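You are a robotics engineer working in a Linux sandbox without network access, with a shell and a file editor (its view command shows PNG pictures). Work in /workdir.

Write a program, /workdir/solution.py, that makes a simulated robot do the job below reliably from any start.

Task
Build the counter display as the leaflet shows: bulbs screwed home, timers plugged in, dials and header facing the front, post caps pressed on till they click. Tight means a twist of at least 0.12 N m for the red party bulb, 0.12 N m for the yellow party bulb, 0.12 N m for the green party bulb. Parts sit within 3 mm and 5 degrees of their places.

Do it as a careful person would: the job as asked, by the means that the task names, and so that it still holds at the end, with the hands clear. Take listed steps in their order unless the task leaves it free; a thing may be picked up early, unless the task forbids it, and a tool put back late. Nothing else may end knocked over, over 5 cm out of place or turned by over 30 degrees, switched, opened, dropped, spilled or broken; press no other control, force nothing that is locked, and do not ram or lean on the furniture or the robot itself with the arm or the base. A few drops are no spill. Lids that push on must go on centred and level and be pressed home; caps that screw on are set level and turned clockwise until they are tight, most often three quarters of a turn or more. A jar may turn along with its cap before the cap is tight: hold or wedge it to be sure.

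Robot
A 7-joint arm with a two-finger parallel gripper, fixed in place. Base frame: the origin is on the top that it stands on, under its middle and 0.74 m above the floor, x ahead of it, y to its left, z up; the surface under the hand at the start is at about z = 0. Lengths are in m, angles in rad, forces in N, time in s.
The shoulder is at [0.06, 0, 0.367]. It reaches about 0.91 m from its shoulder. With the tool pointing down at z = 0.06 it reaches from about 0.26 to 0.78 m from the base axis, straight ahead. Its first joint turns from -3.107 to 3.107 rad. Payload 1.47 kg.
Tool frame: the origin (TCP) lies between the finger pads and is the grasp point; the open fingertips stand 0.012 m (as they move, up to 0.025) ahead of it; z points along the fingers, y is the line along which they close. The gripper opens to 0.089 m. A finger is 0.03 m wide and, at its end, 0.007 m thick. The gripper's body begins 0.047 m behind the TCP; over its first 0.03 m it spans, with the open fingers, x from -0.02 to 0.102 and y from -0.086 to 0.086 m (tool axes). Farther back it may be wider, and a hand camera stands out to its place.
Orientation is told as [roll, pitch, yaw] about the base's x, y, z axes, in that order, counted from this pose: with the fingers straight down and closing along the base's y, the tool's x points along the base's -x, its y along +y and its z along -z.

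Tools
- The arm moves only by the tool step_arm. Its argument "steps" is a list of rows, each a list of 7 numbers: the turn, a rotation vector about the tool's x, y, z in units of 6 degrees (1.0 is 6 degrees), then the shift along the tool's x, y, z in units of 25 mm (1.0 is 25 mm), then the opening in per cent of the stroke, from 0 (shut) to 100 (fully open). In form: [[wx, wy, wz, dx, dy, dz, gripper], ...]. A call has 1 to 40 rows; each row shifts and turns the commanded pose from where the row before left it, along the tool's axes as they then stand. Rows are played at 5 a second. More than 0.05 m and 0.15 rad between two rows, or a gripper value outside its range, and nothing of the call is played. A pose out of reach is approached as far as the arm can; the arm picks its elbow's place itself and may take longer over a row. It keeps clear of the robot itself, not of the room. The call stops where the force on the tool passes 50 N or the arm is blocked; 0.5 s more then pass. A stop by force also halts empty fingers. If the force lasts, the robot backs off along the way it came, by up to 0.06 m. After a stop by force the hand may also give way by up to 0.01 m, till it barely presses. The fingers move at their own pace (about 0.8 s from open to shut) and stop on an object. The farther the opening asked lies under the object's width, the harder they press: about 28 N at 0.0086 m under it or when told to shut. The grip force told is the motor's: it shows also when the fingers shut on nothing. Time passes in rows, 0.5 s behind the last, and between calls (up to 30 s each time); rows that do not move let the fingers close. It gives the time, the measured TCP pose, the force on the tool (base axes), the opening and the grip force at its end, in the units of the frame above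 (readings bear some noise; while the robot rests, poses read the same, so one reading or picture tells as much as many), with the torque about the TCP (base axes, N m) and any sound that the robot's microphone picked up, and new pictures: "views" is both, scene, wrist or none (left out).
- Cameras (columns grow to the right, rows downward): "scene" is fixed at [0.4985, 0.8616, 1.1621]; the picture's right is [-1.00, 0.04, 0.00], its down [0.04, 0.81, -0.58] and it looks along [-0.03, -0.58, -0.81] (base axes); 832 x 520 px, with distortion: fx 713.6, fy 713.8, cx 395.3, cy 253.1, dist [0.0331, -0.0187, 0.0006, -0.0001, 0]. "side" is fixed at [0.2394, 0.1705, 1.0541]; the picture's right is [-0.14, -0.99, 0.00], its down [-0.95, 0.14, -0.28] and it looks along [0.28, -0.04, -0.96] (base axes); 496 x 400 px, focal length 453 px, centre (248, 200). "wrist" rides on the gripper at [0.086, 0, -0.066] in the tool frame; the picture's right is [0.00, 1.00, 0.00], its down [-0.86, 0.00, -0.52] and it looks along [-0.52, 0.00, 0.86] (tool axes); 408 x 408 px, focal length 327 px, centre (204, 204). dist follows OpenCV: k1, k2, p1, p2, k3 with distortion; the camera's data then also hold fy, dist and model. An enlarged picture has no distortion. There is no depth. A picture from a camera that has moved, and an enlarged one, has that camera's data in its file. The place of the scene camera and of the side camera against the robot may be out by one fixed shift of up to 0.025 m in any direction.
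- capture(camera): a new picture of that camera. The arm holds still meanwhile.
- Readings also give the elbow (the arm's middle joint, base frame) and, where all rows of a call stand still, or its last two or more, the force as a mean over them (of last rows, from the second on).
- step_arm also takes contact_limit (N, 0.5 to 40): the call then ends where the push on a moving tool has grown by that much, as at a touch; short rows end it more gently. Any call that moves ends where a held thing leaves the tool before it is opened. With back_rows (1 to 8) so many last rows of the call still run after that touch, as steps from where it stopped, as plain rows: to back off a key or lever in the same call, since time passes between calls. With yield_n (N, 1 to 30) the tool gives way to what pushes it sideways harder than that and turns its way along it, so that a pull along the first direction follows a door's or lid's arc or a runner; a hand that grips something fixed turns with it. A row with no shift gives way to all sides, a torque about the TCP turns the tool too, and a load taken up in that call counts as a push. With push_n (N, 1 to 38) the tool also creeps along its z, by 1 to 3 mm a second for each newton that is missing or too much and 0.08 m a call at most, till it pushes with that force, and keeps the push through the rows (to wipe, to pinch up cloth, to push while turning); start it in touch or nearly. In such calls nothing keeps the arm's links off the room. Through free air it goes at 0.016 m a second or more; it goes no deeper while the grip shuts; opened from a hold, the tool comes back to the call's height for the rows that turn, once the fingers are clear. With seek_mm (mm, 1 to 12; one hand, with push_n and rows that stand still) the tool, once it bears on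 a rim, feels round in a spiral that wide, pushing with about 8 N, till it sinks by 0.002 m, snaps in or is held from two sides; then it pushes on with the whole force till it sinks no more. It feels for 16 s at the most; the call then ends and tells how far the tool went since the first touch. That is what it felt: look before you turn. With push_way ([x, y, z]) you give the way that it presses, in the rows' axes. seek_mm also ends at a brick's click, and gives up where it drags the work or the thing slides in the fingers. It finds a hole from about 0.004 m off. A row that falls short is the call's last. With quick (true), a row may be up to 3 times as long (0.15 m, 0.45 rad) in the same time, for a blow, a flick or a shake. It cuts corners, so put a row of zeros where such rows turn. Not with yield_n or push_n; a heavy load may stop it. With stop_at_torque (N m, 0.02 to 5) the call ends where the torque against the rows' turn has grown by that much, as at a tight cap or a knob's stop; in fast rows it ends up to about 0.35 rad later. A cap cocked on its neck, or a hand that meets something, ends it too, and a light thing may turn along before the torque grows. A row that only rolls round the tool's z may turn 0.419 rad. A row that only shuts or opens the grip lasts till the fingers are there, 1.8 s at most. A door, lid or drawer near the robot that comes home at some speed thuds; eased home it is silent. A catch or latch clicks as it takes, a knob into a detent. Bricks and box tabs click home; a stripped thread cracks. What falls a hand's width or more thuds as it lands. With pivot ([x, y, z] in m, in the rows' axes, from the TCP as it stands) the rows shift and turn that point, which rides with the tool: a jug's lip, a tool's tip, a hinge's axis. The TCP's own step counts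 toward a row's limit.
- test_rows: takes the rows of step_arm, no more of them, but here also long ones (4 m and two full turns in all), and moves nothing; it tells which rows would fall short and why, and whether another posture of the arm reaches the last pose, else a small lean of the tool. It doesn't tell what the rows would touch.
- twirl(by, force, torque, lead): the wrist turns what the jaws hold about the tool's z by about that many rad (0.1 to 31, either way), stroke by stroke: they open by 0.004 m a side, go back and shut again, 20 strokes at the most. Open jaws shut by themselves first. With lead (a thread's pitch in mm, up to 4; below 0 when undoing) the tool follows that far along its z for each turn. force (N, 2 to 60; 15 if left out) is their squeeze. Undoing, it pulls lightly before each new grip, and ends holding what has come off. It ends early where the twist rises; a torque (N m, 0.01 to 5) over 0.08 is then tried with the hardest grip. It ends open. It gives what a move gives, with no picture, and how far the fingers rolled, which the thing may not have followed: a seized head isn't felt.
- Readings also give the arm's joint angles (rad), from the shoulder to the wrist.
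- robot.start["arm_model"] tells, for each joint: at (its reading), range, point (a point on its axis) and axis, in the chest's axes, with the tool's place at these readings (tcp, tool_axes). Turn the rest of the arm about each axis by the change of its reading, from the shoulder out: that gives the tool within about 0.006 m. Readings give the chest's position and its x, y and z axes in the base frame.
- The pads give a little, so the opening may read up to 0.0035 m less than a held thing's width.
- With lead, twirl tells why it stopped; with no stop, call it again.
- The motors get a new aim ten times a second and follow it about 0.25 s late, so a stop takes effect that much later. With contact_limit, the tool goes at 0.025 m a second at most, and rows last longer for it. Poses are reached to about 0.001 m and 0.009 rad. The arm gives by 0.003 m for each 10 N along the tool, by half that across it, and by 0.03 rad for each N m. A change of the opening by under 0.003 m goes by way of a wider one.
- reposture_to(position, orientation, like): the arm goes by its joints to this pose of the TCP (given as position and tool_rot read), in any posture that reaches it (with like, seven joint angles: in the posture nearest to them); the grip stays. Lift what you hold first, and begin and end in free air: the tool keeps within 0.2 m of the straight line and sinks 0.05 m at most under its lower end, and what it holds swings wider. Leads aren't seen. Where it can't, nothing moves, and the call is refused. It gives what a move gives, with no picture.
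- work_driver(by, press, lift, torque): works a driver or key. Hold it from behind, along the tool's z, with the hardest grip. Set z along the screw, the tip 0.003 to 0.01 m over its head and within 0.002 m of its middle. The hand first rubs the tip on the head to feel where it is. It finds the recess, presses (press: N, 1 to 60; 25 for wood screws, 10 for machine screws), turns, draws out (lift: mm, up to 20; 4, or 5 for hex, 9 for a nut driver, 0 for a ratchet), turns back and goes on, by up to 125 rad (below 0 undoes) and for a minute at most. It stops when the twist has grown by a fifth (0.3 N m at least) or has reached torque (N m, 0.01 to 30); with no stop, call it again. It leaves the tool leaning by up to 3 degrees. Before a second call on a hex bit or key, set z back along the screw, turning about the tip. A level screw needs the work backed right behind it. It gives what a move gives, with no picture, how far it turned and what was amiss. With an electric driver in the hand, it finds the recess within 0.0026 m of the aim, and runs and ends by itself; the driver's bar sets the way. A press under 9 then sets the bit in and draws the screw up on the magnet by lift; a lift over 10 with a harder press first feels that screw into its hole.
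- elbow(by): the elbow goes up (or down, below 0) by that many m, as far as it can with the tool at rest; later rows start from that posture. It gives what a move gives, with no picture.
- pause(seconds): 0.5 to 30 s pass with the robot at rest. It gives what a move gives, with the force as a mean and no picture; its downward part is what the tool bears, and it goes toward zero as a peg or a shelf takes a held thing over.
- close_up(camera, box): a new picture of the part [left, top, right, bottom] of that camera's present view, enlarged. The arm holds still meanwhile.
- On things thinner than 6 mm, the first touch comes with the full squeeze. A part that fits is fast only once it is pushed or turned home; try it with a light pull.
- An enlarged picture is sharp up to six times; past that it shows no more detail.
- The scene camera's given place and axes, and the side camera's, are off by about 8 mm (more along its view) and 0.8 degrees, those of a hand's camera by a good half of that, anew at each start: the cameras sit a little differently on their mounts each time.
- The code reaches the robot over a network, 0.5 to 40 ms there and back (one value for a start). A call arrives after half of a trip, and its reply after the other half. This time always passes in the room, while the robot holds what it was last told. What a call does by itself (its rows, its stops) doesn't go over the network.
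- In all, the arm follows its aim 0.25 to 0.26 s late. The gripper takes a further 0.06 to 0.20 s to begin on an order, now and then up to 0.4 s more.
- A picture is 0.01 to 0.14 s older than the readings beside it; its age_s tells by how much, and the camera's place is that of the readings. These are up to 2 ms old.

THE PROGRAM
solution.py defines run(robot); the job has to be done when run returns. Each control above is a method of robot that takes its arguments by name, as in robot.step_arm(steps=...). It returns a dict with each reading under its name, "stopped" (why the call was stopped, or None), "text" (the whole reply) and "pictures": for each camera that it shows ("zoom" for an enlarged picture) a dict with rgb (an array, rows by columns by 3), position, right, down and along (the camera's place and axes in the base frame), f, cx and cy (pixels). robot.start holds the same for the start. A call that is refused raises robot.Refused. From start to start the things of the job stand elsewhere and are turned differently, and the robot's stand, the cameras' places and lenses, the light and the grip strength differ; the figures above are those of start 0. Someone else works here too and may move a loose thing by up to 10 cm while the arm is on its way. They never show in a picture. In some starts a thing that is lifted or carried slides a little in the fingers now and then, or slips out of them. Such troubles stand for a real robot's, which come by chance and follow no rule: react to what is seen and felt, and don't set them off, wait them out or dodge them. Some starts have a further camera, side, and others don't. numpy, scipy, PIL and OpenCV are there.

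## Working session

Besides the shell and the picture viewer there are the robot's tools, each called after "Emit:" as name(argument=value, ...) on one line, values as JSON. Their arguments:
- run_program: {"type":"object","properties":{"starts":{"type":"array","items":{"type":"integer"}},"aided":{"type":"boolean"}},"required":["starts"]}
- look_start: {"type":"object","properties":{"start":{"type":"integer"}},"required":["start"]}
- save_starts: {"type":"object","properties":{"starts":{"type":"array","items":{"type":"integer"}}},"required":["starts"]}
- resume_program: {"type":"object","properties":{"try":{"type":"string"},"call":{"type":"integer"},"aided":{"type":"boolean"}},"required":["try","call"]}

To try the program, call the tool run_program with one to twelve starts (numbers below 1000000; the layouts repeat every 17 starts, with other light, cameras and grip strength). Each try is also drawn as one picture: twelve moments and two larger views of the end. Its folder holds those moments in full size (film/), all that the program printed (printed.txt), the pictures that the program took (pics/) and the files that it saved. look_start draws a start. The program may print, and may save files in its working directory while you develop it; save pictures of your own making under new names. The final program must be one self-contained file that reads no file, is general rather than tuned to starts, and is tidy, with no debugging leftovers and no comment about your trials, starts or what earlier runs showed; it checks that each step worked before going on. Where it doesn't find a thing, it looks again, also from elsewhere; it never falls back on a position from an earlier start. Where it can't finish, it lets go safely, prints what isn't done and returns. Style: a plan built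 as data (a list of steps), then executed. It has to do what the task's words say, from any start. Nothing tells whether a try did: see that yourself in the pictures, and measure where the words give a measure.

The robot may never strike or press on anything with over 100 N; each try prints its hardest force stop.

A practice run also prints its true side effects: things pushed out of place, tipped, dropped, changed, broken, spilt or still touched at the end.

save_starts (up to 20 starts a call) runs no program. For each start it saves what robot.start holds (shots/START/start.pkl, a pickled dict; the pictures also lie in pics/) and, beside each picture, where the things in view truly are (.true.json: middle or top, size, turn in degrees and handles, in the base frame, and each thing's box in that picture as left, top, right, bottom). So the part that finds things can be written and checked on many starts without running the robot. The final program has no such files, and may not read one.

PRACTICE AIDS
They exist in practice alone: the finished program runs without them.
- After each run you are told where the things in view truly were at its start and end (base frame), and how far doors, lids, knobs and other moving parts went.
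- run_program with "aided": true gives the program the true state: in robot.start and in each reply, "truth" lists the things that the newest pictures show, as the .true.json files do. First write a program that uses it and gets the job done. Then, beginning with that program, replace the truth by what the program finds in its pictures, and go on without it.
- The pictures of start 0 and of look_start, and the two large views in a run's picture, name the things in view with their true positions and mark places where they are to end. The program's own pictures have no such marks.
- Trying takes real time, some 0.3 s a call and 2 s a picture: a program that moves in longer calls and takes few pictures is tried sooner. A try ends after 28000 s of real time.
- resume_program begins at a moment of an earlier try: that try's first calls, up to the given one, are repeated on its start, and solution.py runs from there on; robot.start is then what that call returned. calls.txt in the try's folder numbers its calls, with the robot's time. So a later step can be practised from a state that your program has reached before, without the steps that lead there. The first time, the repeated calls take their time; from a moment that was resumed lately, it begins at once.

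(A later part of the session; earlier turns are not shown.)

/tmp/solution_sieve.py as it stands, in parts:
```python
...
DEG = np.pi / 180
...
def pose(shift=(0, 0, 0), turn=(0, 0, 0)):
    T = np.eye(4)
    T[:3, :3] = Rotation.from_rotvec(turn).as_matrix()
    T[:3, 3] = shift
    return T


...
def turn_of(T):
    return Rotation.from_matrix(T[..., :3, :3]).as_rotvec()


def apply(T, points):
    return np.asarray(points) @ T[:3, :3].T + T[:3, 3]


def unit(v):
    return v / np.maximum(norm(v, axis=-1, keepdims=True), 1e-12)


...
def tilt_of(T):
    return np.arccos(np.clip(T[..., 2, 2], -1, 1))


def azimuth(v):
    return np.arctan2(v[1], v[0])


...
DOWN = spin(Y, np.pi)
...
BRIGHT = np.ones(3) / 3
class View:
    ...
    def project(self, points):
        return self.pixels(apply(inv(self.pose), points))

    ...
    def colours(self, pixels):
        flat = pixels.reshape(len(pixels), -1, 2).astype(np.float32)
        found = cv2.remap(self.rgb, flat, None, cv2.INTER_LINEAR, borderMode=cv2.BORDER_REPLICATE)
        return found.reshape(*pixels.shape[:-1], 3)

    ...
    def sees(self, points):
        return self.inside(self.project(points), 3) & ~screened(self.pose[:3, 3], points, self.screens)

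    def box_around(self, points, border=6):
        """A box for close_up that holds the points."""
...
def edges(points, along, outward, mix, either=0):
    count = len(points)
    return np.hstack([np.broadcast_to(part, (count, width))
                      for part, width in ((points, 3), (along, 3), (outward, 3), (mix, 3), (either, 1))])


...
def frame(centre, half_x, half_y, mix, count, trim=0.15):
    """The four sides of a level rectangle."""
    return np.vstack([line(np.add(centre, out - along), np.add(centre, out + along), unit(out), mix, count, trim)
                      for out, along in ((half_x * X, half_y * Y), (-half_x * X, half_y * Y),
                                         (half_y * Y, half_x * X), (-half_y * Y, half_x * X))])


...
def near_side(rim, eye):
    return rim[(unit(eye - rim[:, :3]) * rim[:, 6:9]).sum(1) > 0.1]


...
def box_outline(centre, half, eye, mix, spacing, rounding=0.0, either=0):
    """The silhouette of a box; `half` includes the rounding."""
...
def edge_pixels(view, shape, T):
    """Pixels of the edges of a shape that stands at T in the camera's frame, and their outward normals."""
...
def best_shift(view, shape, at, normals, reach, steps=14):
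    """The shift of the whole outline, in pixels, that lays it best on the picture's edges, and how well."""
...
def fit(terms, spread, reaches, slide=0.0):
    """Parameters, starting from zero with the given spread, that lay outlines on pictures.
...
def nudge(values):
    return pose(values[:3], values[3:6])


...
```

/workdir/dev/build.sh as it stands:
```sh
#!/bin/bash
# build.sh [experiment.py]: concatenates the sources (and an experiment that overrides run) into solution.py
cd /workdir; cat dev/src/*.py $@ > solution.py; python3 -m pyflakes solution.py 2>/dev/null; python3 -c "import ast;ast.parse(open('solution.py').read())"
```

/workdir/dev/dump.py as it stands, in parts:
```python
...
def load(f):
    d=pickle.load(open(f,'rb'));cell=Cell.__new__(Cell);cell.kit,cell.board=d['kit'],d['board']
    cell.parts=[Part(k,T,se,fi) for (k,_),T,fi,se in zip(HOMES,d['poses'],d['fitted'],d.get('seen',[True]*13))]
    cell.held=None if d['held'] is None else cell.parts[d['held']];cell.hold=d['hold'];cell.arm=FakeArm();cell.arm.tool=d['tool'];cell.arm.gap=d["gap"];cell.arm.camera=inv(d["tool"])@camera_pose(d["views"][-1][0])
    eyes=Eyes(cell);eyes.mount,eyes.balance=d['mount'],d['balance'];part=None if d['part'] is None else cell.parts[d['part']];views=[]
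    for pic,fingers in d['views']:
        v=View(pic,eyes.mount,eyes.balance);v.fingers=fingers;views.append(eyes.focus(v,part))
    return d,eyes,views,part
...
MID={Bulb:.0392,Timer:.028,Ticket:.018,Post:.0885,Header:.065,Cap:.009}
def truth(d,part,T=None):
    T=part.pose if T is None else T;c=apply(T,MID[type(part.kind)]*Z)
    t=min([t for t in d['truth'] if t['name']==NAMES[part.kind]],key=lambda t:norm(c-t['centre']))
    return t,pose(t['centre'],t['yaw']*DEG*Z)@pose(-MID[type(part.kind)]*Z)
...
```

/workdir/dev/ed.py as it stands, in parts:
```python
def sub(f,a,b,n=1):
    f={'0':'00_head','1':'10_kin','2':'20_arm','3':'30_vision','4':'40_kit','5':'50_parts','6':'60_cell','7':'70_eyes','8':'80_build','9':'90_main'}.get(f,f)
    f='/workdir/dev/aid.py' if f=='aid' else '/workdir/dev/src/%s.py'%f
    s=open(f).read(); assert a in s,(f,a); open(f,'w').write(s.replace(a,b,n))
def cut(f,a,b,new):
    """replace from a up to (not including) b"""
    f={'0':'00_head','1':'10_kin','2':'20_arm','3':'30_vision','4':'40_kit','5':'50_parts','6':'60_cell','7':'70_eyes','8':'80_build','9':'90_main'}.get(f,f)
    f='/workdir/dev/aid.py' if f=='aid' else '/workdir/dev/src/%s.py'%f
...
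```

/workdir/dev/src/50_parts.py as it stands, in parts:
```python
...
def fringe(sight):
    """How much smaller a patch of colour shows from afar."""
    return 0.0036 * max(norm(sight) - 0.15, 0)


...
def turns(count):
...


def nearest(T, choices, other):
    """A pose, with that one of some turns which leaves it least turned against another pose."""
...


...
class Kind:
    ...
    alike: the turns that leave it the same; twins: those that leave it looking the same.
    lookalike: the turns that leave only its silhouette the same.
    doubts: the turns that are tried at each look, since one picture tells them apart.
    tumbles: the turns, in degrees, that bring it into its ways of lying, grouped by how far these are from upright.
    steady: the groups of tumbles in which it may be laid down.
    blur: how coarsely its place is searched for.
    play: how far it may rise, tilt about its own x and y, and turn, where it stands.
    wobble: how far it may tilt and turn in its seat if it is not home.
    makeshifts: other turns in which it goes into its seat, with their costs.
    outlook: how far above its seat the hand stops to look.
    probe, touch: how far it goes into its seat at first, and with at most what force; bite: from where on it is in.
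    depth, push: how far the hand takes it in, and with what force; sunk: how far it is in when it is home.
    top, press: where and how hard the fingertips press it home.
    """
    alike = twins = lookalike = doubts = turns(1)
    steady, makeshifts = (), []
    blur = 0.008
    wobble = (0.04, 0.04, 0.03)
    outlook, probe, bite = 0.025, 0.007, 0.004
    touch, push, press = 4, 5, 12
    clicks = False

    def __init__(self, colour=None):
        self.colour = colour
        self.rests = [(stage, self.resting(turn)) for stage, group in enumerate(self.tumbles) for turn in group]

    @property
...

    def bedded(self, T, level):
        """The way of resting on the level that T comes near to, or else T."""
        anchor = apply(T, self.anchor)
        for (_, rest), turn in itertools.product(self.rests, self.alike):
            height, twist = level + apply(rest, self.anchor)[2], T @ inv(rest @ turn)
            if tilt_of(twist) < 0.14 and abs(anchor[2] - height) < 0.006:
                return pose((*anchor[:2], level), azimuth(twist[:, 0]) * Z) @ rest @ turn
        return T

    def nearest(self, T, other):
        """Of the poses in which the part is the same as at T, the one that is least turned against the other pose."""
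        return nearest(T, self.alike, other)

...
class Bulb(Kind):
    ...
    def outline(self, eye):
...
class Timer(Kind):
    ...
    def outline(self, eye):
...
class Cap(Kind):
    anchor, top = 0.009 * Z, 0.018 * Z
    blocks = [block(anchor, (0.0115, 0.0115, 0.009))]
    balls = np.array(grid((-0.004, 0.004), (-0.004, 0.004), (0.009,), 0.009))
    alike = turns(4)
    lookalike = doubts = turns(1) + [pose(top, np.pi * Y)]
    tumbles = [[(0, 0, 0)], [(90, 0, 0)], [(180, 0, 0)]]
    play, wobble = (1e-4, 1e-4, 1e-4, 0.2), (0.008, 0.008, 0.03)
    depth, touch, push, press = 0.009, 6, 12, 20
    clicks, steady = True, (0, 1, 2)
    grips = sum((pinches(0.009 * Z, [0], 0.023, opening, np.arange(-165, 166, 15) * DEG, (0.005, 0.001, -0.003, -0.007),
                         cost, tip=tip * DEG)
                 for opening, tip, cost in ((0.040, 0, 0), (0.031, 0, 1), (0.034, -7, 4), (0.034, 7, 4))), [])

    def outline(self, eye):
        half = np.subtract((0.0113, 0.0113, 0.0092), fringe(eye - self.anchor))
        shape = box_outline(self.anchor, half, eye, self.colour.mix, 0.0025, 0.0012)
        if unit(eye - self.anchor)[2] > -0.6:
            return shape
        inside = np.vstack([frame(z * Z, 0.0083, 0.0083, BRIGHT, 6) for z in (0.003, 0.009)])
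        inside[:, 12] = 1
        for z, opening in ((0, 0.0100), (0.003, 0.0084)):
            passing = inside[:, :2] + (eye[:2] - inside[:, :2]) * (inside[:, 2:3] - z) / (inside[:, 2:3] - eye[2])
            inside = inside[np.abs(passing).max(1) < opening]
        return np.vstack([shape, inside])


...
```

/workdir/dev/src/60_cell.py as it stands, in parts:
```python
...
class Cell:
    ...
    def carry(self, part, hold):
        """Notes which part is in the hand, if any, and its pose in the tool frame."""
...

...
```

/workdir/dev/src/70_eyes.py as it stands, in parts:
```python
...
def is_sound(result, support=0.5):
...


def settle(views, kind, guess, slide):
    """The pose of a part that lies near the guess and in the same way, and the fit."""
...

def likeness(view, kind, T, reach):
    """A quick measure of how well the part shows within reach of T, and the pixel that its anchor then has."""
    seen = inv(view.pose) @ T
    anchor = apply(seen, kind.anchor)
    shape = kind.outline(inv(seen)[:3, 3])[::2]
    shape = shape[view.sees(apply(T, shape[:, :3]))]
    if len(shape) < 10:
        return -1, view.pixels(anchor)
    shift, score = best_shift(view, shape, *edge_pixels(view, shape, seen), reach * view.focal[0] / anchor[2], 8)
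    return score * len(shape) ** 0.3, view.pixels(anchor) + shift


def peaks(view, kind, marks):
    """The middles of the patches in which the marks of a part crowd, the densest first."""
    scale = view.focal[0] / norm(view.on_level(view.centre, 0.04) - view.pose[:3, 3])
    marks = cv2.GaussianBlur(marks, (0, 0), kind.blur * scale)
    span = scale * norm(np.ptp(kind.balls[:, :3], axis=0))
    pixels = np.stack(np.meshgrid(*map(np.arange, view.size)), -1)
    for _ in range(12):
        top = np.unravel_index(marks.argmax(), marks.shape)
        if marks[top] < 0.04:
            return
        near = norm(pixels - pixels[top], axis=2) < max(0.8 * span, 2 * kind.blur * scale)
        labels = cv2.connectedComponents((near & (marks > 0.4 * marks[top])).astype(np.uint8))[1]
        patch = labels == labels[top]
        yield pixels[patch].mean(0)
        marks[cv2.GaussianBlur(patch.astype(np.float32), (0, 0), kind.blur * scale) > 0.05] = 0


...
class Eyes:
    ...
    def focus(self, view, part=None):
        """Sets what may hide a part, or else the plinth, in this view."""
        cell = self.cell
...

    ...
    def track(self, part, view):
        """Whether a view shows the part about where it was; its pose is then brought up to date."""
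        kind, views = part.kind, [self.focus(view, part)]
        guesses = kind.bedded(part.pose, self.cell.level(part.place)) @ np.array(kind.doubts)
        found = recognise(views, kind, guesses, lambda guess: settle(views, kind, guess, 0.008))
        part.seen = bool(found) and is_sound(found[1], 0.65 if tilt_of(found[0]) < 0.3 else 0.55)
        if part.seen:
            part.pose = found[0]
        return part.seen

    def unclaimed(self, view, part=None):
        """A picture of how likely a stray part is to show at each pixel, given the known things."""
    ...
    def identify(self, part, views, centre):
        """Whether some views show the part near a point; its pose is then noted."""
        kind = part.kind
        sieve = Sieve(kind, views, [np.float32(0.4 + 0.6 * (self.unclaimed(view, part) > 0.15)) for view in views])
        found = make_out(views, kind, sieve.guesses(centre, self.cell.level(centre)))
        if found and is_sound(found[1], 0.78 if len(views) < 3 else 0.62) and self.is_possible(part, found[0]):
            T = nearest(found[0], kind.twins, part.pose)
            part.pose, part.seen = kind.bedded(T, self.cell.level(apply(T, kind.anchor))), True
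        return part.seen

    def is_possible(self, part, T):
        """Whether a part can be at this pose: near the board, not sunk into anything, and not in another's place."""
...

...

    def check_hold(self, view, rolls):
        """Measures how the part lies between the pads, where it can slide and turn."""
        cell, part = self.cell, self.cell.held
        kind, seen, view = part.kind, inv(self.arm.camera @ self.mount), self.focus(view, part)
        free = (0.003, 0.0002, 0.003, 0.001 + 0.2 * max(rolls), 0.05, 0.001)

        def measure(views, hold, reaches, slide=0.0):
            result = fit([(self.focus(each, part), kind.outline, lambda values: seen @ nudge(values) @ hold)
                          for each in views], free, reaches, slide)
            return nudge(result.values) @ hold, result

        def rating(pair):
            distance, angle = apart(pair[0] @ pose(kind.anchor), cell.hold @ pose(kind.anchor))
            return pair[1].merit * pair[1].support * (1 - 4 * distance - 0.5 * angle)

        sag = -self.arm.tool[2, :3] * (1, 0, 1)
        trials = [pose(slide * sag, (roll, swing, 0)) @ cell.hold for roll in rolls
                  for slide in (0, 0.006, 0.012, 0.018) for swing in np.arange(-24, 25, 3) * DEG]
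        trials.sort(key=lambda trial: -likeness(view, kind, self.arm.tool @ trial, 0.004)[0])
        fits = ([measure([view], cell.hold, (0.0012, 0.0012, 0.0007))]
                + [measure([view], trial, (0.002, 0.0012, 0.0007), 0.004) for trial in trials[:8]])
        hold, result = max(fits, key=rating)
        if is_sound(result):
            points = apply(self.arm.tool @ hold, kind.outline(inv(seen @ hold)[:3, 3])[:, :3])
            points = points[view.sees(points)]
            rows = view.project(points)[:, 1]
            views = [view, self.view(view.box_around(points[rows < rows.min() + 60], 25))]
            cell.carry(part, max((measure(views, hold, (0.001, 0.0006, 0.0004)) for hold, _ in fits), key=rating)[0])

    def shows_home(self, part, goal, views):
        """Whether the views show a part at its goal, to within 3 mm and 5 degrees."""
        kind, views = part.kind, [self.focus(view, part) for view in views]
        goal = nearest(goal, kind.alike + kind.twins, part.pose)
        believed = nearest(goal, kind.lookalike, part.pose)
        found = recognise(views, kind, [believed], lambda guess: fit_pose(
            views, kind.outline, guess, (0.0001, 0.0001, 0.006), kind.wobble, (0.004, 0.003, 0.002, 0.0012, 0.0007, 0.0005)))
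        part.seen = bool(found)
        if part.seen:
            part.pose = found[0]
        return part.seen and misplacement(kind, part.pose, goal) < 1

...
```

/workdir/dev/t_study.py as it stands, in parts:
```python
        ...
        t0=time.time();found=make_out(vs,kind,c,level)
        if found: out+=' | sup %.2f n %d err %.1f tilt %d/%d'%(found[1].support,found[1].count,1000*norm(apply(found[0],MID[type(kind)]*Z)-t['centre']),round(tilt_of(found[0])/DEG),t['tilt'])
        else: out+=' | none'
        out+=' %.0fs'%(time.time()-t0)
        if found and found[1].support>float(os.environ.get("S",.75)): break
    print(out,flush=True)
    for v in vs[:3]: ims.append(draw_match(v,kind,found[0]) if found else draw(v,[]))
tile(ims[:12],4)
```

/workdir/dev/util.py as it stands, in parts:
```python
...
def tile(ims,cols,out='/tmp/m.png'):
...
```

View /tmp/m.png

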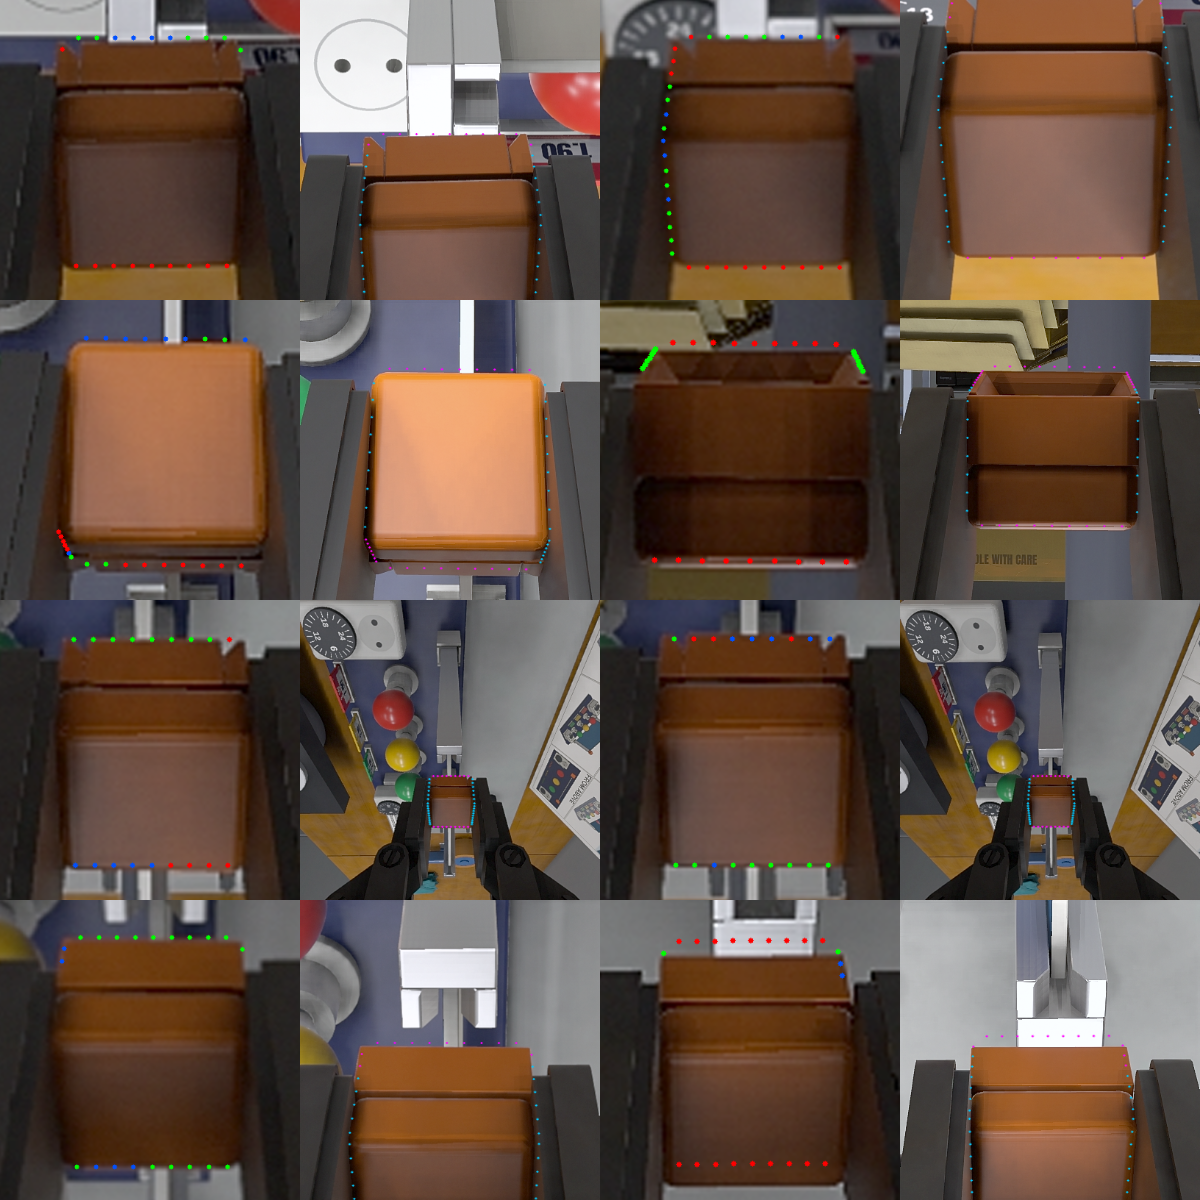

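```bash
cd /workdir/dev && cat > t_tmp.py <<'E'
from dump import *
import collections
IDX={'bulb':(0,1,2),'timer':(3,4),'post':(8,9),'cap':(11,12),'ticket':(5,6,7)}
for k,idx in IDX.items():
    out=[];n=0
    for run in sorted(glob.glob('/workdir/runs/0*_start*')):
        if int(run.split('/')[-1][:3])<23: continue
        last=-99
        for f in sorted(sum((glob.glob(run+'/d*_hold%d.pkl'%i) for i in idx),[])):
            no=int(f.split('/d')[-1][:4]);first=no-last>9;last=no
            if not first: continue
            d,eyes,views,part=load(f);T=d['tool']@d['hold'];t,G=truth(d,part,T);e=1000*(np.array(t['centre'])-apply(T,MID[type(part.kind)]*Z));n+=1
            x=unit(np.cross(d['tool'][:3,1],Z))
            if norm(e)>3 or abs(t['tilt']-tilt_of(T)/DEG)>4: out.append('(%s:%d down %.0f across %.0f tilt %d lean %d)'%(run.split('start')[1],no,-e[2],e@x,t['tilt'],round(tilt_of(d['tool']@DOWN)/DEG)))
    print(k,n,' '.join(out))
E
python t_tmp.py
```

```text
bulb 61 (17:92 down -1 across -0 tilt 16 lean 0) (34:96 down -2 across -3 tilt 1 lean 15) (34:153 down -3 across -2 tilt 0 lean 0) (37:45 down 1 across -1 tilt 10 lean 0) (37:103 down 1 across 3 tilt 13 lean 15) (61:37 down -0 across 1 tilt 8 lean 0) (66:99 down -1 across 0 tilt 5 lean 15)
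timer 38 (34:209 down -3 across -3 tilt 1 lean 0) (34:237 down -3 across -4 tilt 1 lean 15) (61:205 down 4 across 0 tilt 0 lean 0) (64:239 down 4 across 0 tilt 4 lean 0) (66:319 down 18 across -4 tilt 1 lean 0)
post 37 (20:449 down 4 across 0 tilt 0 lean 12) (34:346 down -4 across -1 tilt 0 lean 12) (34:371 down -4 across -1 tilt 0 lean 12) (37:387 down 0 across 5 tilt 2 lean 12) (40:383 down 4 across 1 tilt 0 lean 0)
cap 48 (34:423 down -4 across -2 tilt 2 lean 0) (34:444 down -6 across -2 tilt 1 lean 0) (65:568 down 1 across 2 tilt 17 lean 15) (65:604 down 1 across 0 tilt 17 lean 15) (66:558 down 3 across 2 tilt 66 lean 45) (66:599 down 2 across 0 tilt 66 lean 45) (66:640 down 2 across 2 tilt 65 lean 45) (66:680 down 3 across 1 tilt 66 lean 45) (66:715 down 2 across 2 tilt 66 lean 45) (66:755 down 2 across 1 tilt 66 lean 45) (66:803 down 3 across 2 tilt 66 lean 45) (66:854 down -1 across -7 tilt 66 lean 45) (66:896 down 3 across 3 tilt 66 lean 45)
ticket 61 (34:258 down -3 across -2 tilt 1 lean 10) (34:314 down -4 across -5 tilt 2 lean 10) (36:303 down -1 across -3 tilt 2 lean 20) (54:65 down 3 across -1 tilt 2 lean 0) (54:88 down 4 across 1 tilt 1 lean 10) (65:350 down 0 across -3 tilt 3 lean 30) (66:396 down 4 across -2 tilt 2 lean 10)
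```

```bash
cd /workdir/dev && export OMP_NUM_THREADS=1 OPENBLAS_NUM_THREADS=1; N=3 python t_cap.py bulb,timer,post,ticket; cat > e6.py <<'E'
from ed import *
cut('7','    def check_hold(self','    def shows_home','''    def check_hold(self, view, rolls):
        """Measures how the part lies between the pads, where it can slide down and turn."""
        cell, part, tool = self.cell, self.cell.held, self.arm.tool
        kind, seen, view = part.kind, inv(self.arm.camera @ self.mount), self.focus(view, part)
        plumb = pose(0.012 * Z, np.arctan2(-tool[2, 0], -tool[2, 2]) * Y)
        free = (0.0008, 0.0002, 0.003, 0.001 + 0.2 * max(rolls), kind.sway / 8, 0.001)

        def shifted(hold, values):
            return plumb @ nudge(values) @ inv(plumb) @ hold

        def measure(views, hold, reaches, slide=0.0):
            result = fit([(self.focus(each, part), kind.outline, lambda values: seen @ shifted(hold, values))
                          for each in views], free, reaches, slide)
            return shifted(hold, result.values), result

        def rating(pair):
            change = inv(plumb) @ pair[0] @ inv(cell.hold) @ plumb
            across, _, down = change[:3, 3]
            doubt = 25 * (abs(across) + max(-down, 0)) + 4 * abs(down) + 0.5 * norm(turn_of(change))
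            return pair[1].merit * pair[1].support * (1 - doubt)

        trials = [shifted(cell.hold, (0, 0, slide, roll, swing, 0)) for roll in rolls
                  for slide in (0, 0.006, 0.012, 0.018) for swing in np.linspace(-kind.sway, kind.sway, 17)]
        trials.sort(key=lambda trial: -likeness(view, kind, tool @ trial, 0.004))
        fits = ([measure([view], cell.hold, (0.0012, 0.0012, 0.0007))]
                + [measure([view], trial, (0.002, 0.0012, 0.0007), 0.004) for trial in trials[:8]])
        hold, result = max(fits, key=rating)
        if is_sound(result):
            points = apply(tool @ hold, kind.outline(inv(seen @ hold)[:3, 3])[:, :3])
            points = points[view.sees(points)]
            rows = view.project(points)[:, 1]
            views = [view, self.view(view.box_around(points[rows < rows.min() + 60], 25))]
            closer, result = max((measure(views, hold, (0.001, 0.0006, 0.0004)) for hold, _ in fits), key=rating)
            cell.carry(part, closer if is_sound(result, 0.4) else hold)

''')
cut('7','def likeness(view','def peaks','''def likeness(view, kind, T, reach):
    """A quick measure of how well the part shows within reach of T."""
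    seen = inv(view.pose) @ T
    shape = kind.outline(inv(seen)[:3, 3])[::2]
    shape = shape[view.sees(apply(T, shape[:, :3]))]
    if len(shape) < 10:
        return -1
    scale = view.focal[0] / apply(seen, kind.anchor)[2]
    return best_shift(view, shape, *edge_pixels(view, shape, seen), reach * scale, 8)[1] * len(shape) ** 0.3


''')
sub('5','''    wobble = (0.04, 0.04, 0.03)
''','''    wobble, sway = (0.04, 0.04, 0.03), 24 * DEG
''')
sub('5','''    makeshifts: other''','''    sway: how far it may swing between the pads.
    makeshifts: other''')
sub('5','''(0.008, 0.008, 0.03)
    depth, touch, push, press = 0.009''','''(0.008, 0.008, 0.03)
    sway = 5 * DEG
    depth, touch, push, press = 0.009''')
sub('5','''        if unit(eye - self.anchor)[2] > -0.6:
''','''        if norm(eye) < 0.16:
            seam = near_side(frame(self.anchor, 0.0113, 0.0113, BRIGHT, 7), eye)
            shape = np.vstack([shape, box_outline(self.anchor, half, eye, BRIGHT, 0.004, 0.0012, either=1),
                               edges(seam[:, :3], seam[:, 3:6], -Z, BRIGHT)])
        if unit(eye - self.anchor)[2] > -0.6:
''')
cut('5','    def bedded(self','    def nearest(self','''    def bedded(self, T, level, leeway=1):
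        """The way of resting on the level that T comes near to, or else T."""
        anchor = apply(T, self.anchor)
        rests = [rest @ turn for _, rest in self.rests for turn in self.alike]
        rest = min(rests, key=lambda rest: tilt_of(T @ inv(rest)))
        height, twist = level + apply(rest, self.anchor)[2], T @ inv(rest)
        if tilt_of(twist) < 0.14 * leeway and abs(anchor[2] - height) < 0.006 * leeway:
            return pose((*anchor[:2], level), azimuth(twist[:, 0]) * Z) @ rest
        return T

''')
cut('7','''        if found and is_sound(found[1], 0.78''','        return part.seen\n\n    def is_possible','''        if found:
            level = self.cell.level(apply(found[0], kind.anchor))
            resting = settle(views, kind, kind.bedded(found[0], level, 4), 0.002)
            T, result = resting if resting[1].merit > 0.85 * found[1].merit else found
            if is_sound(result, 0.78 if len(views) < 3 else 0.62) and self.is_possible(part, T):
                part.pose, part.seen = kind.bedded(nearest(T, kind.twins, part.pose), level), True
''')
sub('7','''"""Whether some views show the part near a point; its pose is then noted."""''','''"""Whether some views show the part near a point.  It is only taken to lean if that fits clearly better."""''')
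E
PYTHONPATH=. python e6.py; cd .. && bash dev/build.sh && cd dev;  N=10 python t_cap.py cap;  N=3 python t_cap.py bulb,timer,post,ticket
```

```text
bulb 70 prior mean [-0.17  0.24  0.08 -2.16] xy50/90/max [1.09 2.55 8.54] z [0.47 1.09 3.26] tilt [ 0.78  5.08 26.78]
bulb 70 post mean [-0.07  0.24  0.38 -0.52] xy50/90/max [0.74 1.28 8.54] z [0.48 0.92 2.67] tilt [ 0.71  1.17 26.78]
   23:17:102 [  1.2   8.5  -2.7 -26.8] -> [  1.2   8.5  -2.7 -26.8] tilt 27 lean 14 z 58 sup 0.49 n 20
   23:17:097 [ -1.3   8.1  -1.3 -26.8] -> [ -1.3   8.1  -1.3 -26.8] tilt 27 lean 12 z 58 sup 0.24 n 19
   23:20:128 [ 1.4 -0.1  0.9 -1.6] -> [ 1.4 -0.   0.8 -1.6] tilt 2 lean 0 z 59 sup 0.96 n 50
timer 40 prior mean [-0.12  0.19  0.77 -0.54] xy50/90/max [1.03 1.88 4.36] z [ 0.47  2.8  18.21] tilt [0.63 0.93 3.79]
timer 40 post mean [ 0.1   0.06  0.29 -0.  ] xy50/90/max [0.65 1.17 1.55] z [0.22 0.79 1.09] tilt [0.45 0.86 1.47]
   23:31:209 [ 1.1 -1.  -0.3 -1. ] -> [ 1.  -1.1 -0.3 -0.9] tilt 1 lean 0 z 47 sup 0.44 n 62
   23:17:724 [-1.2  1.3  1.2  0.1] -> [-0.9  0.8  0.8  0.7] tilt 0 lean 15 z 42 sup 0.35 n 41
   31:63:203 [0.1 1.2 0.6 0.3] -> [-0.3  1.1  0.6  0.4] tilt 0 lean 0 z 52 sup 0.43 n 65
post 39 prior mean [ 0.31 -0.02 -0.1  -0.29] xy50/90/max [0.96 1.39 4.52] z [0.37 4.05 4.71] tilt [0.3  0.84 2.64]
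post 39 post mean [-0.07  0.12 -0.79  0.2 ] xy50/90/max [0.79 1.37 1.82] z [0.59 2.82 4.16] tilt [0.43 1.36 1.76]
   26:37:387 [-0.2 -4.5  0.3 -1.9] -> [-0.3 -1.  -4.2 -1.7] tilt 2 lean 12 z 161 sup 0.52 n 53
   31:55:334 [-0.6  1.  -0.5  0.1] -> [-1.   1.1 -3.1  1.5] tilt 0 lean 0 z 166 sup 0.57 n 70
   26:36:334 [-0.5  0.2 -0.3  0.4] -> [-0.5  0.2 -3.3  1.1] tilt 0 lean 0 z 164 sup 0.76 n 73
ticket 76 prior mean [-0.95  0.21 -0.11 -1.18] xy50/90/max [1.38 2.33 4.73] z [0.38 1.55 4.21] tilt [0.92 1.87 2.79]
ticket 76 post mean [-0.93  0.35 -0.15  0.06] xy50/90/max [1.45 2.03 2.48] z [0.36 1.   3.53] tilt [0.57 0.98 1.92]
   29:54:088 [-1.4 -1.1  3.8 -0.7] -> [ 0.  -0.9  3.5 -0.2] tilt 1 lean 10 z 41 sup 0.54 n 88
   31:65:396 [-2.5 -0.3 -0.8 -1.6] -> [-2.3 -0.8 -0.4  1. ] tilt 2 lean 30 z 40 sup 0.99 n 127
   29:48:139 [-2.8  0.6  0.2 -2.8] -> [-2.1  1.1  0.6  0.6] tilt 3 lean 30 z 36 sup 0.98 n 124
cap 53 prior mean [-0.15 -0.08 -0.66 -2.83] xy50/90/max [0.92 2.18 9.55] z [0.64 2.01 7.76] tilt [ 0.78 12.34 16.82]
cap 53 post mean [0.28 0.3  0.12 1.66] xy50/90/max [1.31 4.   9.3 ] z [1.   2.74 6.36] tilt [ 5.33  8.21 12.57]
   31:66:494 [ -9.5   0.2  -7.8 -12.9] -> [ -9.2   1.1  -6.4 -12.6] tilt 13 lean 13 z 37 sup 0.46 n 60
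   23:23:458 [ -6.9  -6.1  -3.1 -12.8] -> [-6.9 -6.1 -2.7 -8.6] tilt 13 lean 13 z 34 sup 0.69 n 73
   31:64:747 [  1.1   1.8  -4.7 -10.6] -> [  1.3   1.8  -5.  -10.6] tilt 11 lean 50 z 33 sup 0.87 n 102
   31:64:744 [ 0.9  1.1 -0.4 -0.8] -> [ 1.2  3.1 -4.4  9.1] tilt 1 lean 60 z 28 sup 0.90 n 115
   26:41:435 [-0.2  0.4  0.3 -0.8] -> [4.1 0.8 3.2 5.9] tilt 1 lean 14 z 37 sup 0.71 n 87
   31:65:631 [ 0.8 -0.5 -0.7  0.1] -> [ 4.1 -0.3  3.   6. ] tilt 0 lean 15 z 37 sup 1.00 n 56
   26:41:472 [ 0.4  0.4 -0.5  0.2] -> [4.1 1.2 2.5 5.7] tilt 0 lean 15 z 37 sup 0.75 n 77
   26:48:602 [ 2.2  0.6 -1.   0.1] -> [4.  0.7 2.7 5.9] tilt 0 lean 15 z 37 sup 1.00 n 56
   26:41:428 [ 1.   0.2 -0.2 -0.6] -> [3.6 1.  2.8 4.9] tilt 1 lean 15 z 36 sup 0.77 n 94
   31:63:506 [-0.1  1.3 -0.5 -0.7] -> [-0.3  2.6  1.6  7. ] tilt 1 lean 0 z 33 sup 0.83 n 60
bulb 70 prior mean [-0.17  0.24  0.08 -2.16] xy50/90/max [1.09 2.55 8.54] z [0.47 1.09 3.26] tilt [ 0.78  5.08 26.78]
bulb 70 post mean [-0.07  0.23  0.38 -0.52] xy50/90/max [0.74 1.28 8.54] z [0.48 0.93 2.67] tilt [ 0.73  1.17 26.78]
   23:17:102 [  1.2   8.5  -2.7 -26.8] -> [  1.2   8.5  -2.7 -26.8] tilt 27 lean 14 z 58 sup 0.34 n 30
   23:17:097 [ -1.3   8.1  -1.3 -26.8] -> [ -1.3   8.1  -1.3 -26.8] tilt 27 lean 12 z 58 sup 0.35 n 31
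   23:20:128 [ 1.4 -0.1  0.9 -1.6] -> [ 1.4 -0.   0.8 -1.6] tilt 2 lean 0 z 59 sup 0.82 n 115
timer 40 prior mean [-0.12  0.19  0.77 -0.54] xy50/90/max [1.03 1.88 4.36] z [ 0.47  2.8  18.21] tilt [0.63 0.93 3.79]
timer 40 post mean [ 0.1   0.06  0.29 -0.02] xy50/90/max [0.64 1.17 1.55] z [0.23 0.79 1.08] tilt [0.44 0.86 1.46]
   23:31:209 [ 1.1 -1.  -0.3 -1. ] -> [ 1.  -1.1 -0.3 -0.9] tilt 1 lean 0 z 47 sup 0.88 n 105
   23:17:724 [-1.2  1.3  1.2  0.1] -> [-0.9  0.8  0.8  0.7] tilt 0 lean 15 z 42 sup 0.39 n 29
   31:62:202 [ 1.5  0.   0.2 -0.7] -> [ 1.2 -0.3  0.2 -0.6] tilt 1 lean 0 z 45 sup 0.42 n 58
post 39 prior mean [ 0.31 -0.02 -0.1  -0.29] xy50/90/max [0.96 1.39 4.52] z [0.37 4.05 4.71] tilt [0.3  0.84 2.64]
post 39 post mean [-0.09  0.13 -0.87  0.21] xy50/90/max [0.79 1.38 1.67] z [0.59 2.87 4.04] tilt [0.43 1.34 1.77]
   26:37:387 [-0.2 -4.5  0.3 -1.9] -> [-0.2 -1.1 -4.  -1.8] tilt 2 lean 12 z 161 sup 0.54 n 55
   31:55:334 [-0.6  1.  -0.5  0.1] -> [-1.   1.1 -3.2  1.4] tilt 0 lean 0 z 166 sup 0.57 n 70
   26:36:334 [-0.5  0.2 -0.3  0.4] -> [-0.5  0.1 -3.3  1.1] tilt 0 lean 0 z 164 sup 0.83 n 85
ticket 76 prior mean [-0.95  0.21 -0.11 -1.18] xy50/90/max [1.38 2.33 4.73] z [0.38 1.55 4.21] tilt [0.92 1.87 2.79]
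ticket 76 post mean [-0.93  0.35 -0.15  0.06] xy50/90/max [1.45 2.03 2.48] z [0.36 1.   3.53] tilt [0.58 0.97 1.91]
   29:54:088 [-1.4 -1.1  3.8 -0.7] -> [ 0.  -0.9  3.5 -0.2] tilt 1 lean 10 z 41 sup 0.54 n 88
   31:65:396 [-2.5 -0.3 -0.8 -1.6] -> [-2.3 -0.8 -0.4  1. ] tilt 2 lean 30 z 40 sup 0.99 n 127
   29:48:139 [-2.8  0.6  0.2 -2.8] -> [-2.1  1.1  0.6  0.6] tilt 3 lean 30 z 36 sup 0.98 n 124
```

```bash
cd /workdir/dev && cat > t_tmp.py <<'E'
from dump import *
ims=[];rows=[]
for f in sorted(glob.glob('/workdir/runs/0*_start*/d*_hold1[12].pkl')):
    if int(f.split('/')[-2][:3])<26: continue
    d,eyes,views,part=load(f);T=d['tool']@d['hold'];t,G=truth(d,part,T);e=np.array(t['centre'])-apply(T,.009*Z)
    if t['tilt']>1 or norm(e)>.0016 or len(views)<2 or tilt_of(T)>.03: continue
    v=views[-1];T=pose(e*.5)@T;eye=apply(inv(T),v.pose[:3,3]);T=min((T@q for q in turns(4)),key=lambda T:-apply(inv(T),v.pose[:3,3])[0]);eye=apply(inv(T),v.pose[:3,3])
    # unwrap the near face: rows are z on the plane x=11.3 mm
    zs=np.arange(-.004,.045,.0001);ys=np.arange(-.013,.013,.0001);P=np.stack(np.broadcast_arrays(.0113,ys[None],zs[:,None]),-1)
    im=v.colours(v.project(apply(T,P)));im=(255*(im/255).clip(0,1)**.6).astype('uint8').copy()
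    el=np.degrees(np.arctan2(eye[2]-.009,eye[0]))
    for z in (0,.009,.018): r=int(round((z+.004)/.0001));im[r,:40]=im[r,-40:]=(0,255,0)
    z=eye[2]+(.018-eye[2])*(.0113-eye[0])/(-.0113-eye[0]);r=int(round((z+.004)/.0001))
    if 0<r<len(im): im[r,:40]=im[r,-40:]=(0,255,255)
    cv2.putText(im,'%d %s'%(el,f.split('start')[1][:8]),(5,480),0,.6,(255,0,0),2);rows.append((el,im))
rows.sort(key=lambda r:r[0]);print(len(rows));sel=[rows[i][1] for i in np.linspace(0,len(rows)-1,12).astype(int)]
tile(sel,6)
E
python t_tmp.py
```

```text
19
```

View /tmp/m.png

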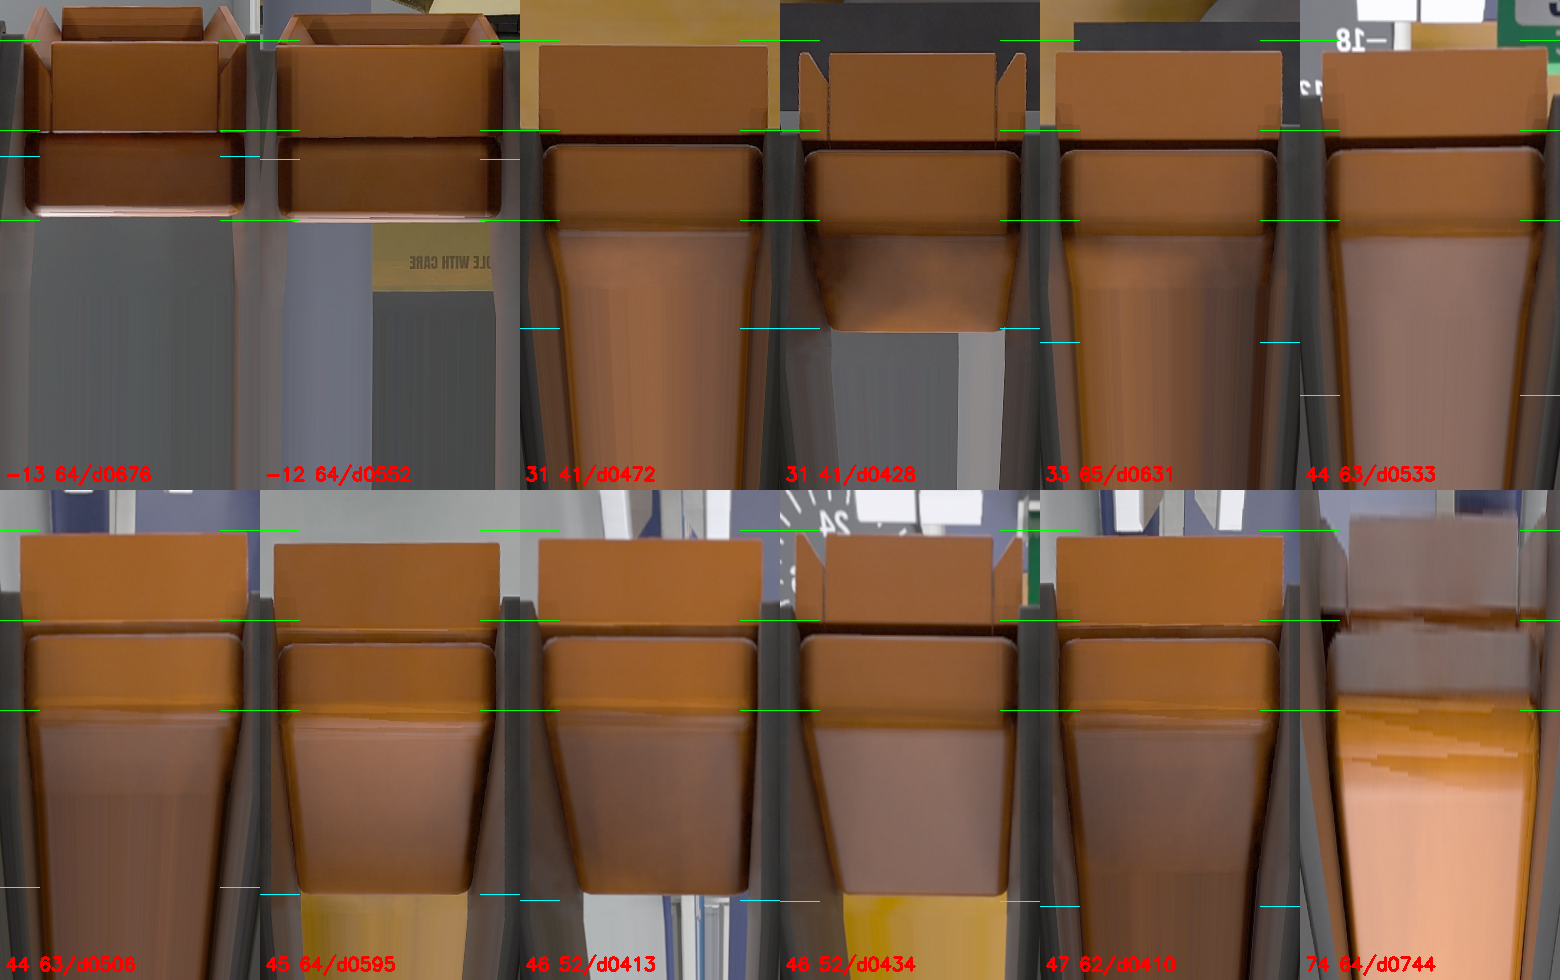

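```bash
cd /workdir/dev && export OMP_NUM_THREADS=1 OPENBLAS_NUM_THREADS=1; cat > e7.py <<'E'
from ed import *
sub('5','frame(self.anchor, 0.0113, 0.0113, BRIGHT, 7)','frame(0.01 * Z, 0.0108, 0.0108, BRIGHT, 7)')
sub('5','sway = 5 * DEG','sway = 1 * DEG')
E
PYTHONPATH=. python e7.py; cd .. && bash dev/build.sh && cd dev;  N=12 python t_cap.py cap
```

```text
cap 53 prior mean [-0.15 -0.08 -0.66 -2.83] xy50/90/max [0.92 2.18 9.55] z [0.64 2.01 7.76] tilt [ 0.78 12.34 16.82]
cap 53 post mean [-0.26  0.33 -0.75 -2.59] xy50/90/max [0.92 4.17 9.55] z [ 0.57  3.06 14.78] tilt [ 0.62 11.52 16.23]
   31:66:494 [ -9.5   0.2  -7.8 -12.9] -> [ -9.5   0.2  -7.8 -12.9] tilt 13 lean 13 z 37 sup 0.32 n 20
   31:64:744 [ 0.9  1.1 -0.4 -0.8] -> [  0.5   6.3 -14.8  -0.4] tilt 1 lean 60 z 28 sup 0.75 n 95
   23:23:458 [ -6.9  -6.1  -3.1 -12.8] -> [ -6.2  -6.7  -3.1 -11.8] tilt 13 lean 13 z 34 sup 0.63 n 66
   31:65:568 [ -0.6   2.2   1.  -16.7] -> [ -0.6   4.6   2.9 -15.9] tilt 17 lean 15 z 29 sup 0.71 n 50
   31:65:575 [ -0.3   2.    1.3 -15.8] -> [ -0.3   4.5   3.2 -15. ] tilt 16 lean 15 z 29 sup 0.71 n 50
   31:65:582 [ -0.4   1.6   1.  -15.7] -> [  0.3   4.3   3.  -15.7] tilt 16 lean 15 z 29 sup 0.74 n 52
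   31:65:604 [ -0.2   0.5   1.3 -16.8] -> [ -0.2   3.7   3.1 -16.2] tilt 17 lean 15 z 29 sup 0.62 n 46
   31:64:747 [  1.1   1.8  -4.7 -10.6] -> [  1.3   1.8  -5.1 -10.5] tilt 11 lean 50 z 33 sup 0.88 n 103
   23:20:528 [ 0.8 -1.3 -2.  -4.8] -> [ 0.7 -1.2 -1.9 -4.4] tilt 5 lean 5 z 34 sup 0.63 n 67
   23:23:520 [-0.7 -0.5  0.2 -6.6] -> [-0.   0.7  1.6 -6. ] tilt 7 lean 8 z 33 sup 0.52 n 29
   26:34:449 [-1.2  0.8 -2.  -5.8] -> [-0.7  0.4 -1.1 -5.8] tilt 6 lean 6 z 34 sup 0.70 n 85
   23:23:526 [-1.3 -0.6 -1.1 -0.5] -> [-1.5 -1.  -1.5 -0.5] tilt 1 lean 1 z 34 sup 0.78 n 86
```

```bash
cd /workdir/dev && export OMP_NUM_THREADS=1 OPENBLAS_NUM_THREADS=1; cat > e8.py <<'E'
from ed import *
cut('5','''        half = np.subtract((0.0113''','''        if unit(eye - self.anchor)[2] > -0.6:''','''        if norm(eye - self.anchor) < 0.138:
            skirt = box_outline(0.0045 * Z, (0.0113, 0.0113, 0.0043), eye, self.colour.mix, 0.0025)
            head = box_outline(0.0135 * Z, (0.0109, 0.0109, 0.0045), eye, BRIGHT, 0.0025, 0.0012, either=1)
            shape = np.vstack([skirt[skirt[:, 2] < 0.0085], head[(head[:, 2] > 0.011) | (eye[2] > 0.02)]])
        else:
            half = np.subtract((0.0113, 0.0113, 0.0092), fringe(eye - self.anchor))
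            shape = box_outline(self.anchor, half, eye, self.colour.mix, 0.0025, 0.0012)
''')
E
PYTHONPATH=. python e8.py; cd .. && bash dev/build.sh && cd dev;  N=22 python t_cap.py cap; N=3 python t_reg.py confirm cap '03[0-9]';  N=4 python t_reg.py spot cap,post '03[0-9]'
```

```text
cap 53 prior mean [-0.15 -0.08 -0.66 -2.83] xy50/90/max [0.92 2.18 9.55] z [0.64 2.01 7.76] tilt [ 0.78 12.34 16.82]
cap 53 post mean [-0.31  0.31 -0.12 -2.6 ] xy50/90/max [1.22 4.93 8.41] z [0.52 3.86 6.27] tilt [ 0.73 12.35 16.7 ]
   31:66:494 [ -9.5   0.2  -7.8 -12.9] -> [ -8.4   0.2  -4.  -12.9] tilt 13 lean 13 z 37 sup 0.52 n 40
   31:65:568 [ -0.6   2.2   1.  -16.7] -> [ -2.2   5.7   3.8 -16.7] tilt 17 lean 15 z 29 sup 0.63 n 52
   23:23:458 [ -6.9  -6.1  -3.1 -12.8] -> [ -5.7  -5.1   0.7 -12.9] tilt 13 lean 13 z 34 sup 0.62 n 51
   23:23:520 [-0.7 -0.5  0.2 -6.6] -> [-5.7 -4.8 -6.3 -5.9] tilt 7 lean 8 z 33 sup 0.59 n 52
   31:65:582 [ -0.4   1.6   1.  -15.7] -> [ -2.1   4.8   3.6 -15.7] tilt 16 lean 15 z 29 sup 0.68 n 56
   31:65:604 [ -0.2   0.5   1.3 -16.8] -> [ -1.7   4.4   3.9 -16.1] tilt 17 lean 15 z 29 sup 0.45 n 34
   31:65:575 [ -0.3   2.    1.3 -15.8] -> [ -1.8   4.6   3.6 -15.1] tilt 16 lean 15 z 29 sup 0.63 n 52
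   23:19:634 [-0.  -0.7  0.7 -5.5] -> [ 0.1  4.4 -4.4 -4.8] tilt 6 lean 5 z 31 sup 0.68 n 46
   31:64:747 [  1.1   1.8  -4.7 -10.6] -> [  1.1   1.9  -3.2 -10.2] tilt 11 lean 50 z 33 sup 0.81 n 68
   31:63:509 [ 0.1  0.7  0.6 -3.8] -> [-0.9 -3.8 -4.1 -3.2] tilt 4 lean 4 z 32 sup 0.86 n 56
   26:34:444 [-1.5 -0.6 -5.6 -0.9] -> [-1.5 -0.6 -5.6 -0.9] tilt 1 lean 0 z 38 sup 1.00 n 19
   31:64:744 [ 0.9  1.1 -0.4 -0.8] -> [ 1.3  2.2 -3.1 -0.5] tilt 1 lean 60 z 28 sup 0.66 n 49
   26:34:449 [-1.2  0.8 -2.  -5.8] -> [-0.6  0.4 -1.  -5.7] tilt 6 lean 6 z 34 sup 0.73 n 51
   23:23:526 [-1.3 -0.6 -1.1 -0.5] -> [-2.1 -0.4 -1.  -0.4] tilt 1 lean 1 z 34 sup 0.81 n 57
   26:40:455 [ 1.6 -1.  -0.9 -1.8] -> [ 1.7  0.7  0.1 -1.7] tilt 2 lean 0 z 33 sup 0.87 n 66
   31:62:431 [ 2.1 -0.5 -0.4 -0.9] -> [ 2.   0.7 -0.1 -0.8] tilt 1 lean 0 z 33 sup 0.87 n 67
   23:23:461 [-1.5 -0.2 -0.3 -0.9] -> [-2.   0.5  0.1 -0.9] tilt 1 lean 1 z 33 sup 0.80 n 55
   23:23:523 [-0.2  0.1  0.4 -3.8] -> [-1.3 -0.  -0.5 -2.4] tilt 4 lean 4 z 33 sup 0.70 n 49
   31:64:552 [ 0.1 -0.  -0.4  0.3] -> [ 2.1 -0.1 -0.2  0.3] tilt 0 lean 60 z 34 sup 0.94 n 59
   31:66:491 [ 0.6  0.6 -0.2 -1.6] -> [ 0.2  1.6  0.  -1.7] tilt 2 lean 0 z 33 sup 0.84 n 56
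   23:20:528 [ 0.8 -1.3 -2.  -4.8] -> [ 0.3  0.1  0.5 -4.7] tilt 5 lean 5 z 34 sup 0.77 n 71
   26:48:602 [ 2.2  0.6 -1.   0.1] -> [1.4 0.7 1.  0.5] tilt 0 lean 15 z 37 sup 0.76 n 52
## cap 17 fails 2 mean [-0.19  0.06 -0.08] xy50/90 [0.71 1.03] z50/90 [0.28 0.55] tilt50/90 [0.45 0.98] sup5/25/50 [0.   0.84 0.88]
   031:64:0567_confirm12 False [0.6 0.3 0. ] dtilt 0.0/0 sup 0.00 n 0 views 3 mis 0.00
   031:64:0691_confirm12 False [ 0.2 -0.4  0. ] dtilt 0.0/0 sup 0.00 n 0 views 3 mis 0.00
   031:61:0432_confirm11 True [-0.4 -1.1 -0.3] dtilt 1.5/0 sup 0.76 n 47 views 1 mis 0.43
## cap 62 fails 9 mean [-0.61  0.62  0.48] xy50/90 [1.11 1.85] z50/90 [0.09 3.2 ] tilt50/90 [ 0.   66.09] sup5/25/50 [0.61 0.8  0.96]
   030:54:0013_spot12 False [-0.6 -0.8 -0. ] dtilt 0.0/0 sup 0.64 n 28 
   031:63:0013_spot12 False [-0.5  0.8  0. ] dtilt 0.0/0 sup 0.57 n 25 
   030:57:0013_spot11 False [-0.7 -0.4  0. ] dtilt 0.0/0 sup 0.61 n 27 
   030:51:0013_spot11 False [0.6 0.5 0. ] dtilt 0.0/0 sup 0.66 n 29 
## post 56 fails 0 mean [-10.45  39.15  -4.73] xy50/90 [1.03 3.33] z50/90 [0.52 0.6 ] tilt50/90 [0.27 1.73] sup5/25/50 [0.71 0.83 0.86]
   031:64:0424_spot9 True [-116.7  441.4  -50.7] dtilt 132.4/0 sup 0.70 n 28 
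   031:64:0426_spot9 True [-117.   440.   -50.7] dtilt 132.4/0 sup 0.73 n 64 
   031:64:0428_spot9 True [-115.1  437.6  -50.8] dtilt 132.4/0 sup 0.65 n 57 
   031:64:0392_spot9 True [-104.3  438.9  -35.2] dtilt 134.0/0 sup 0.62 n 72 
```

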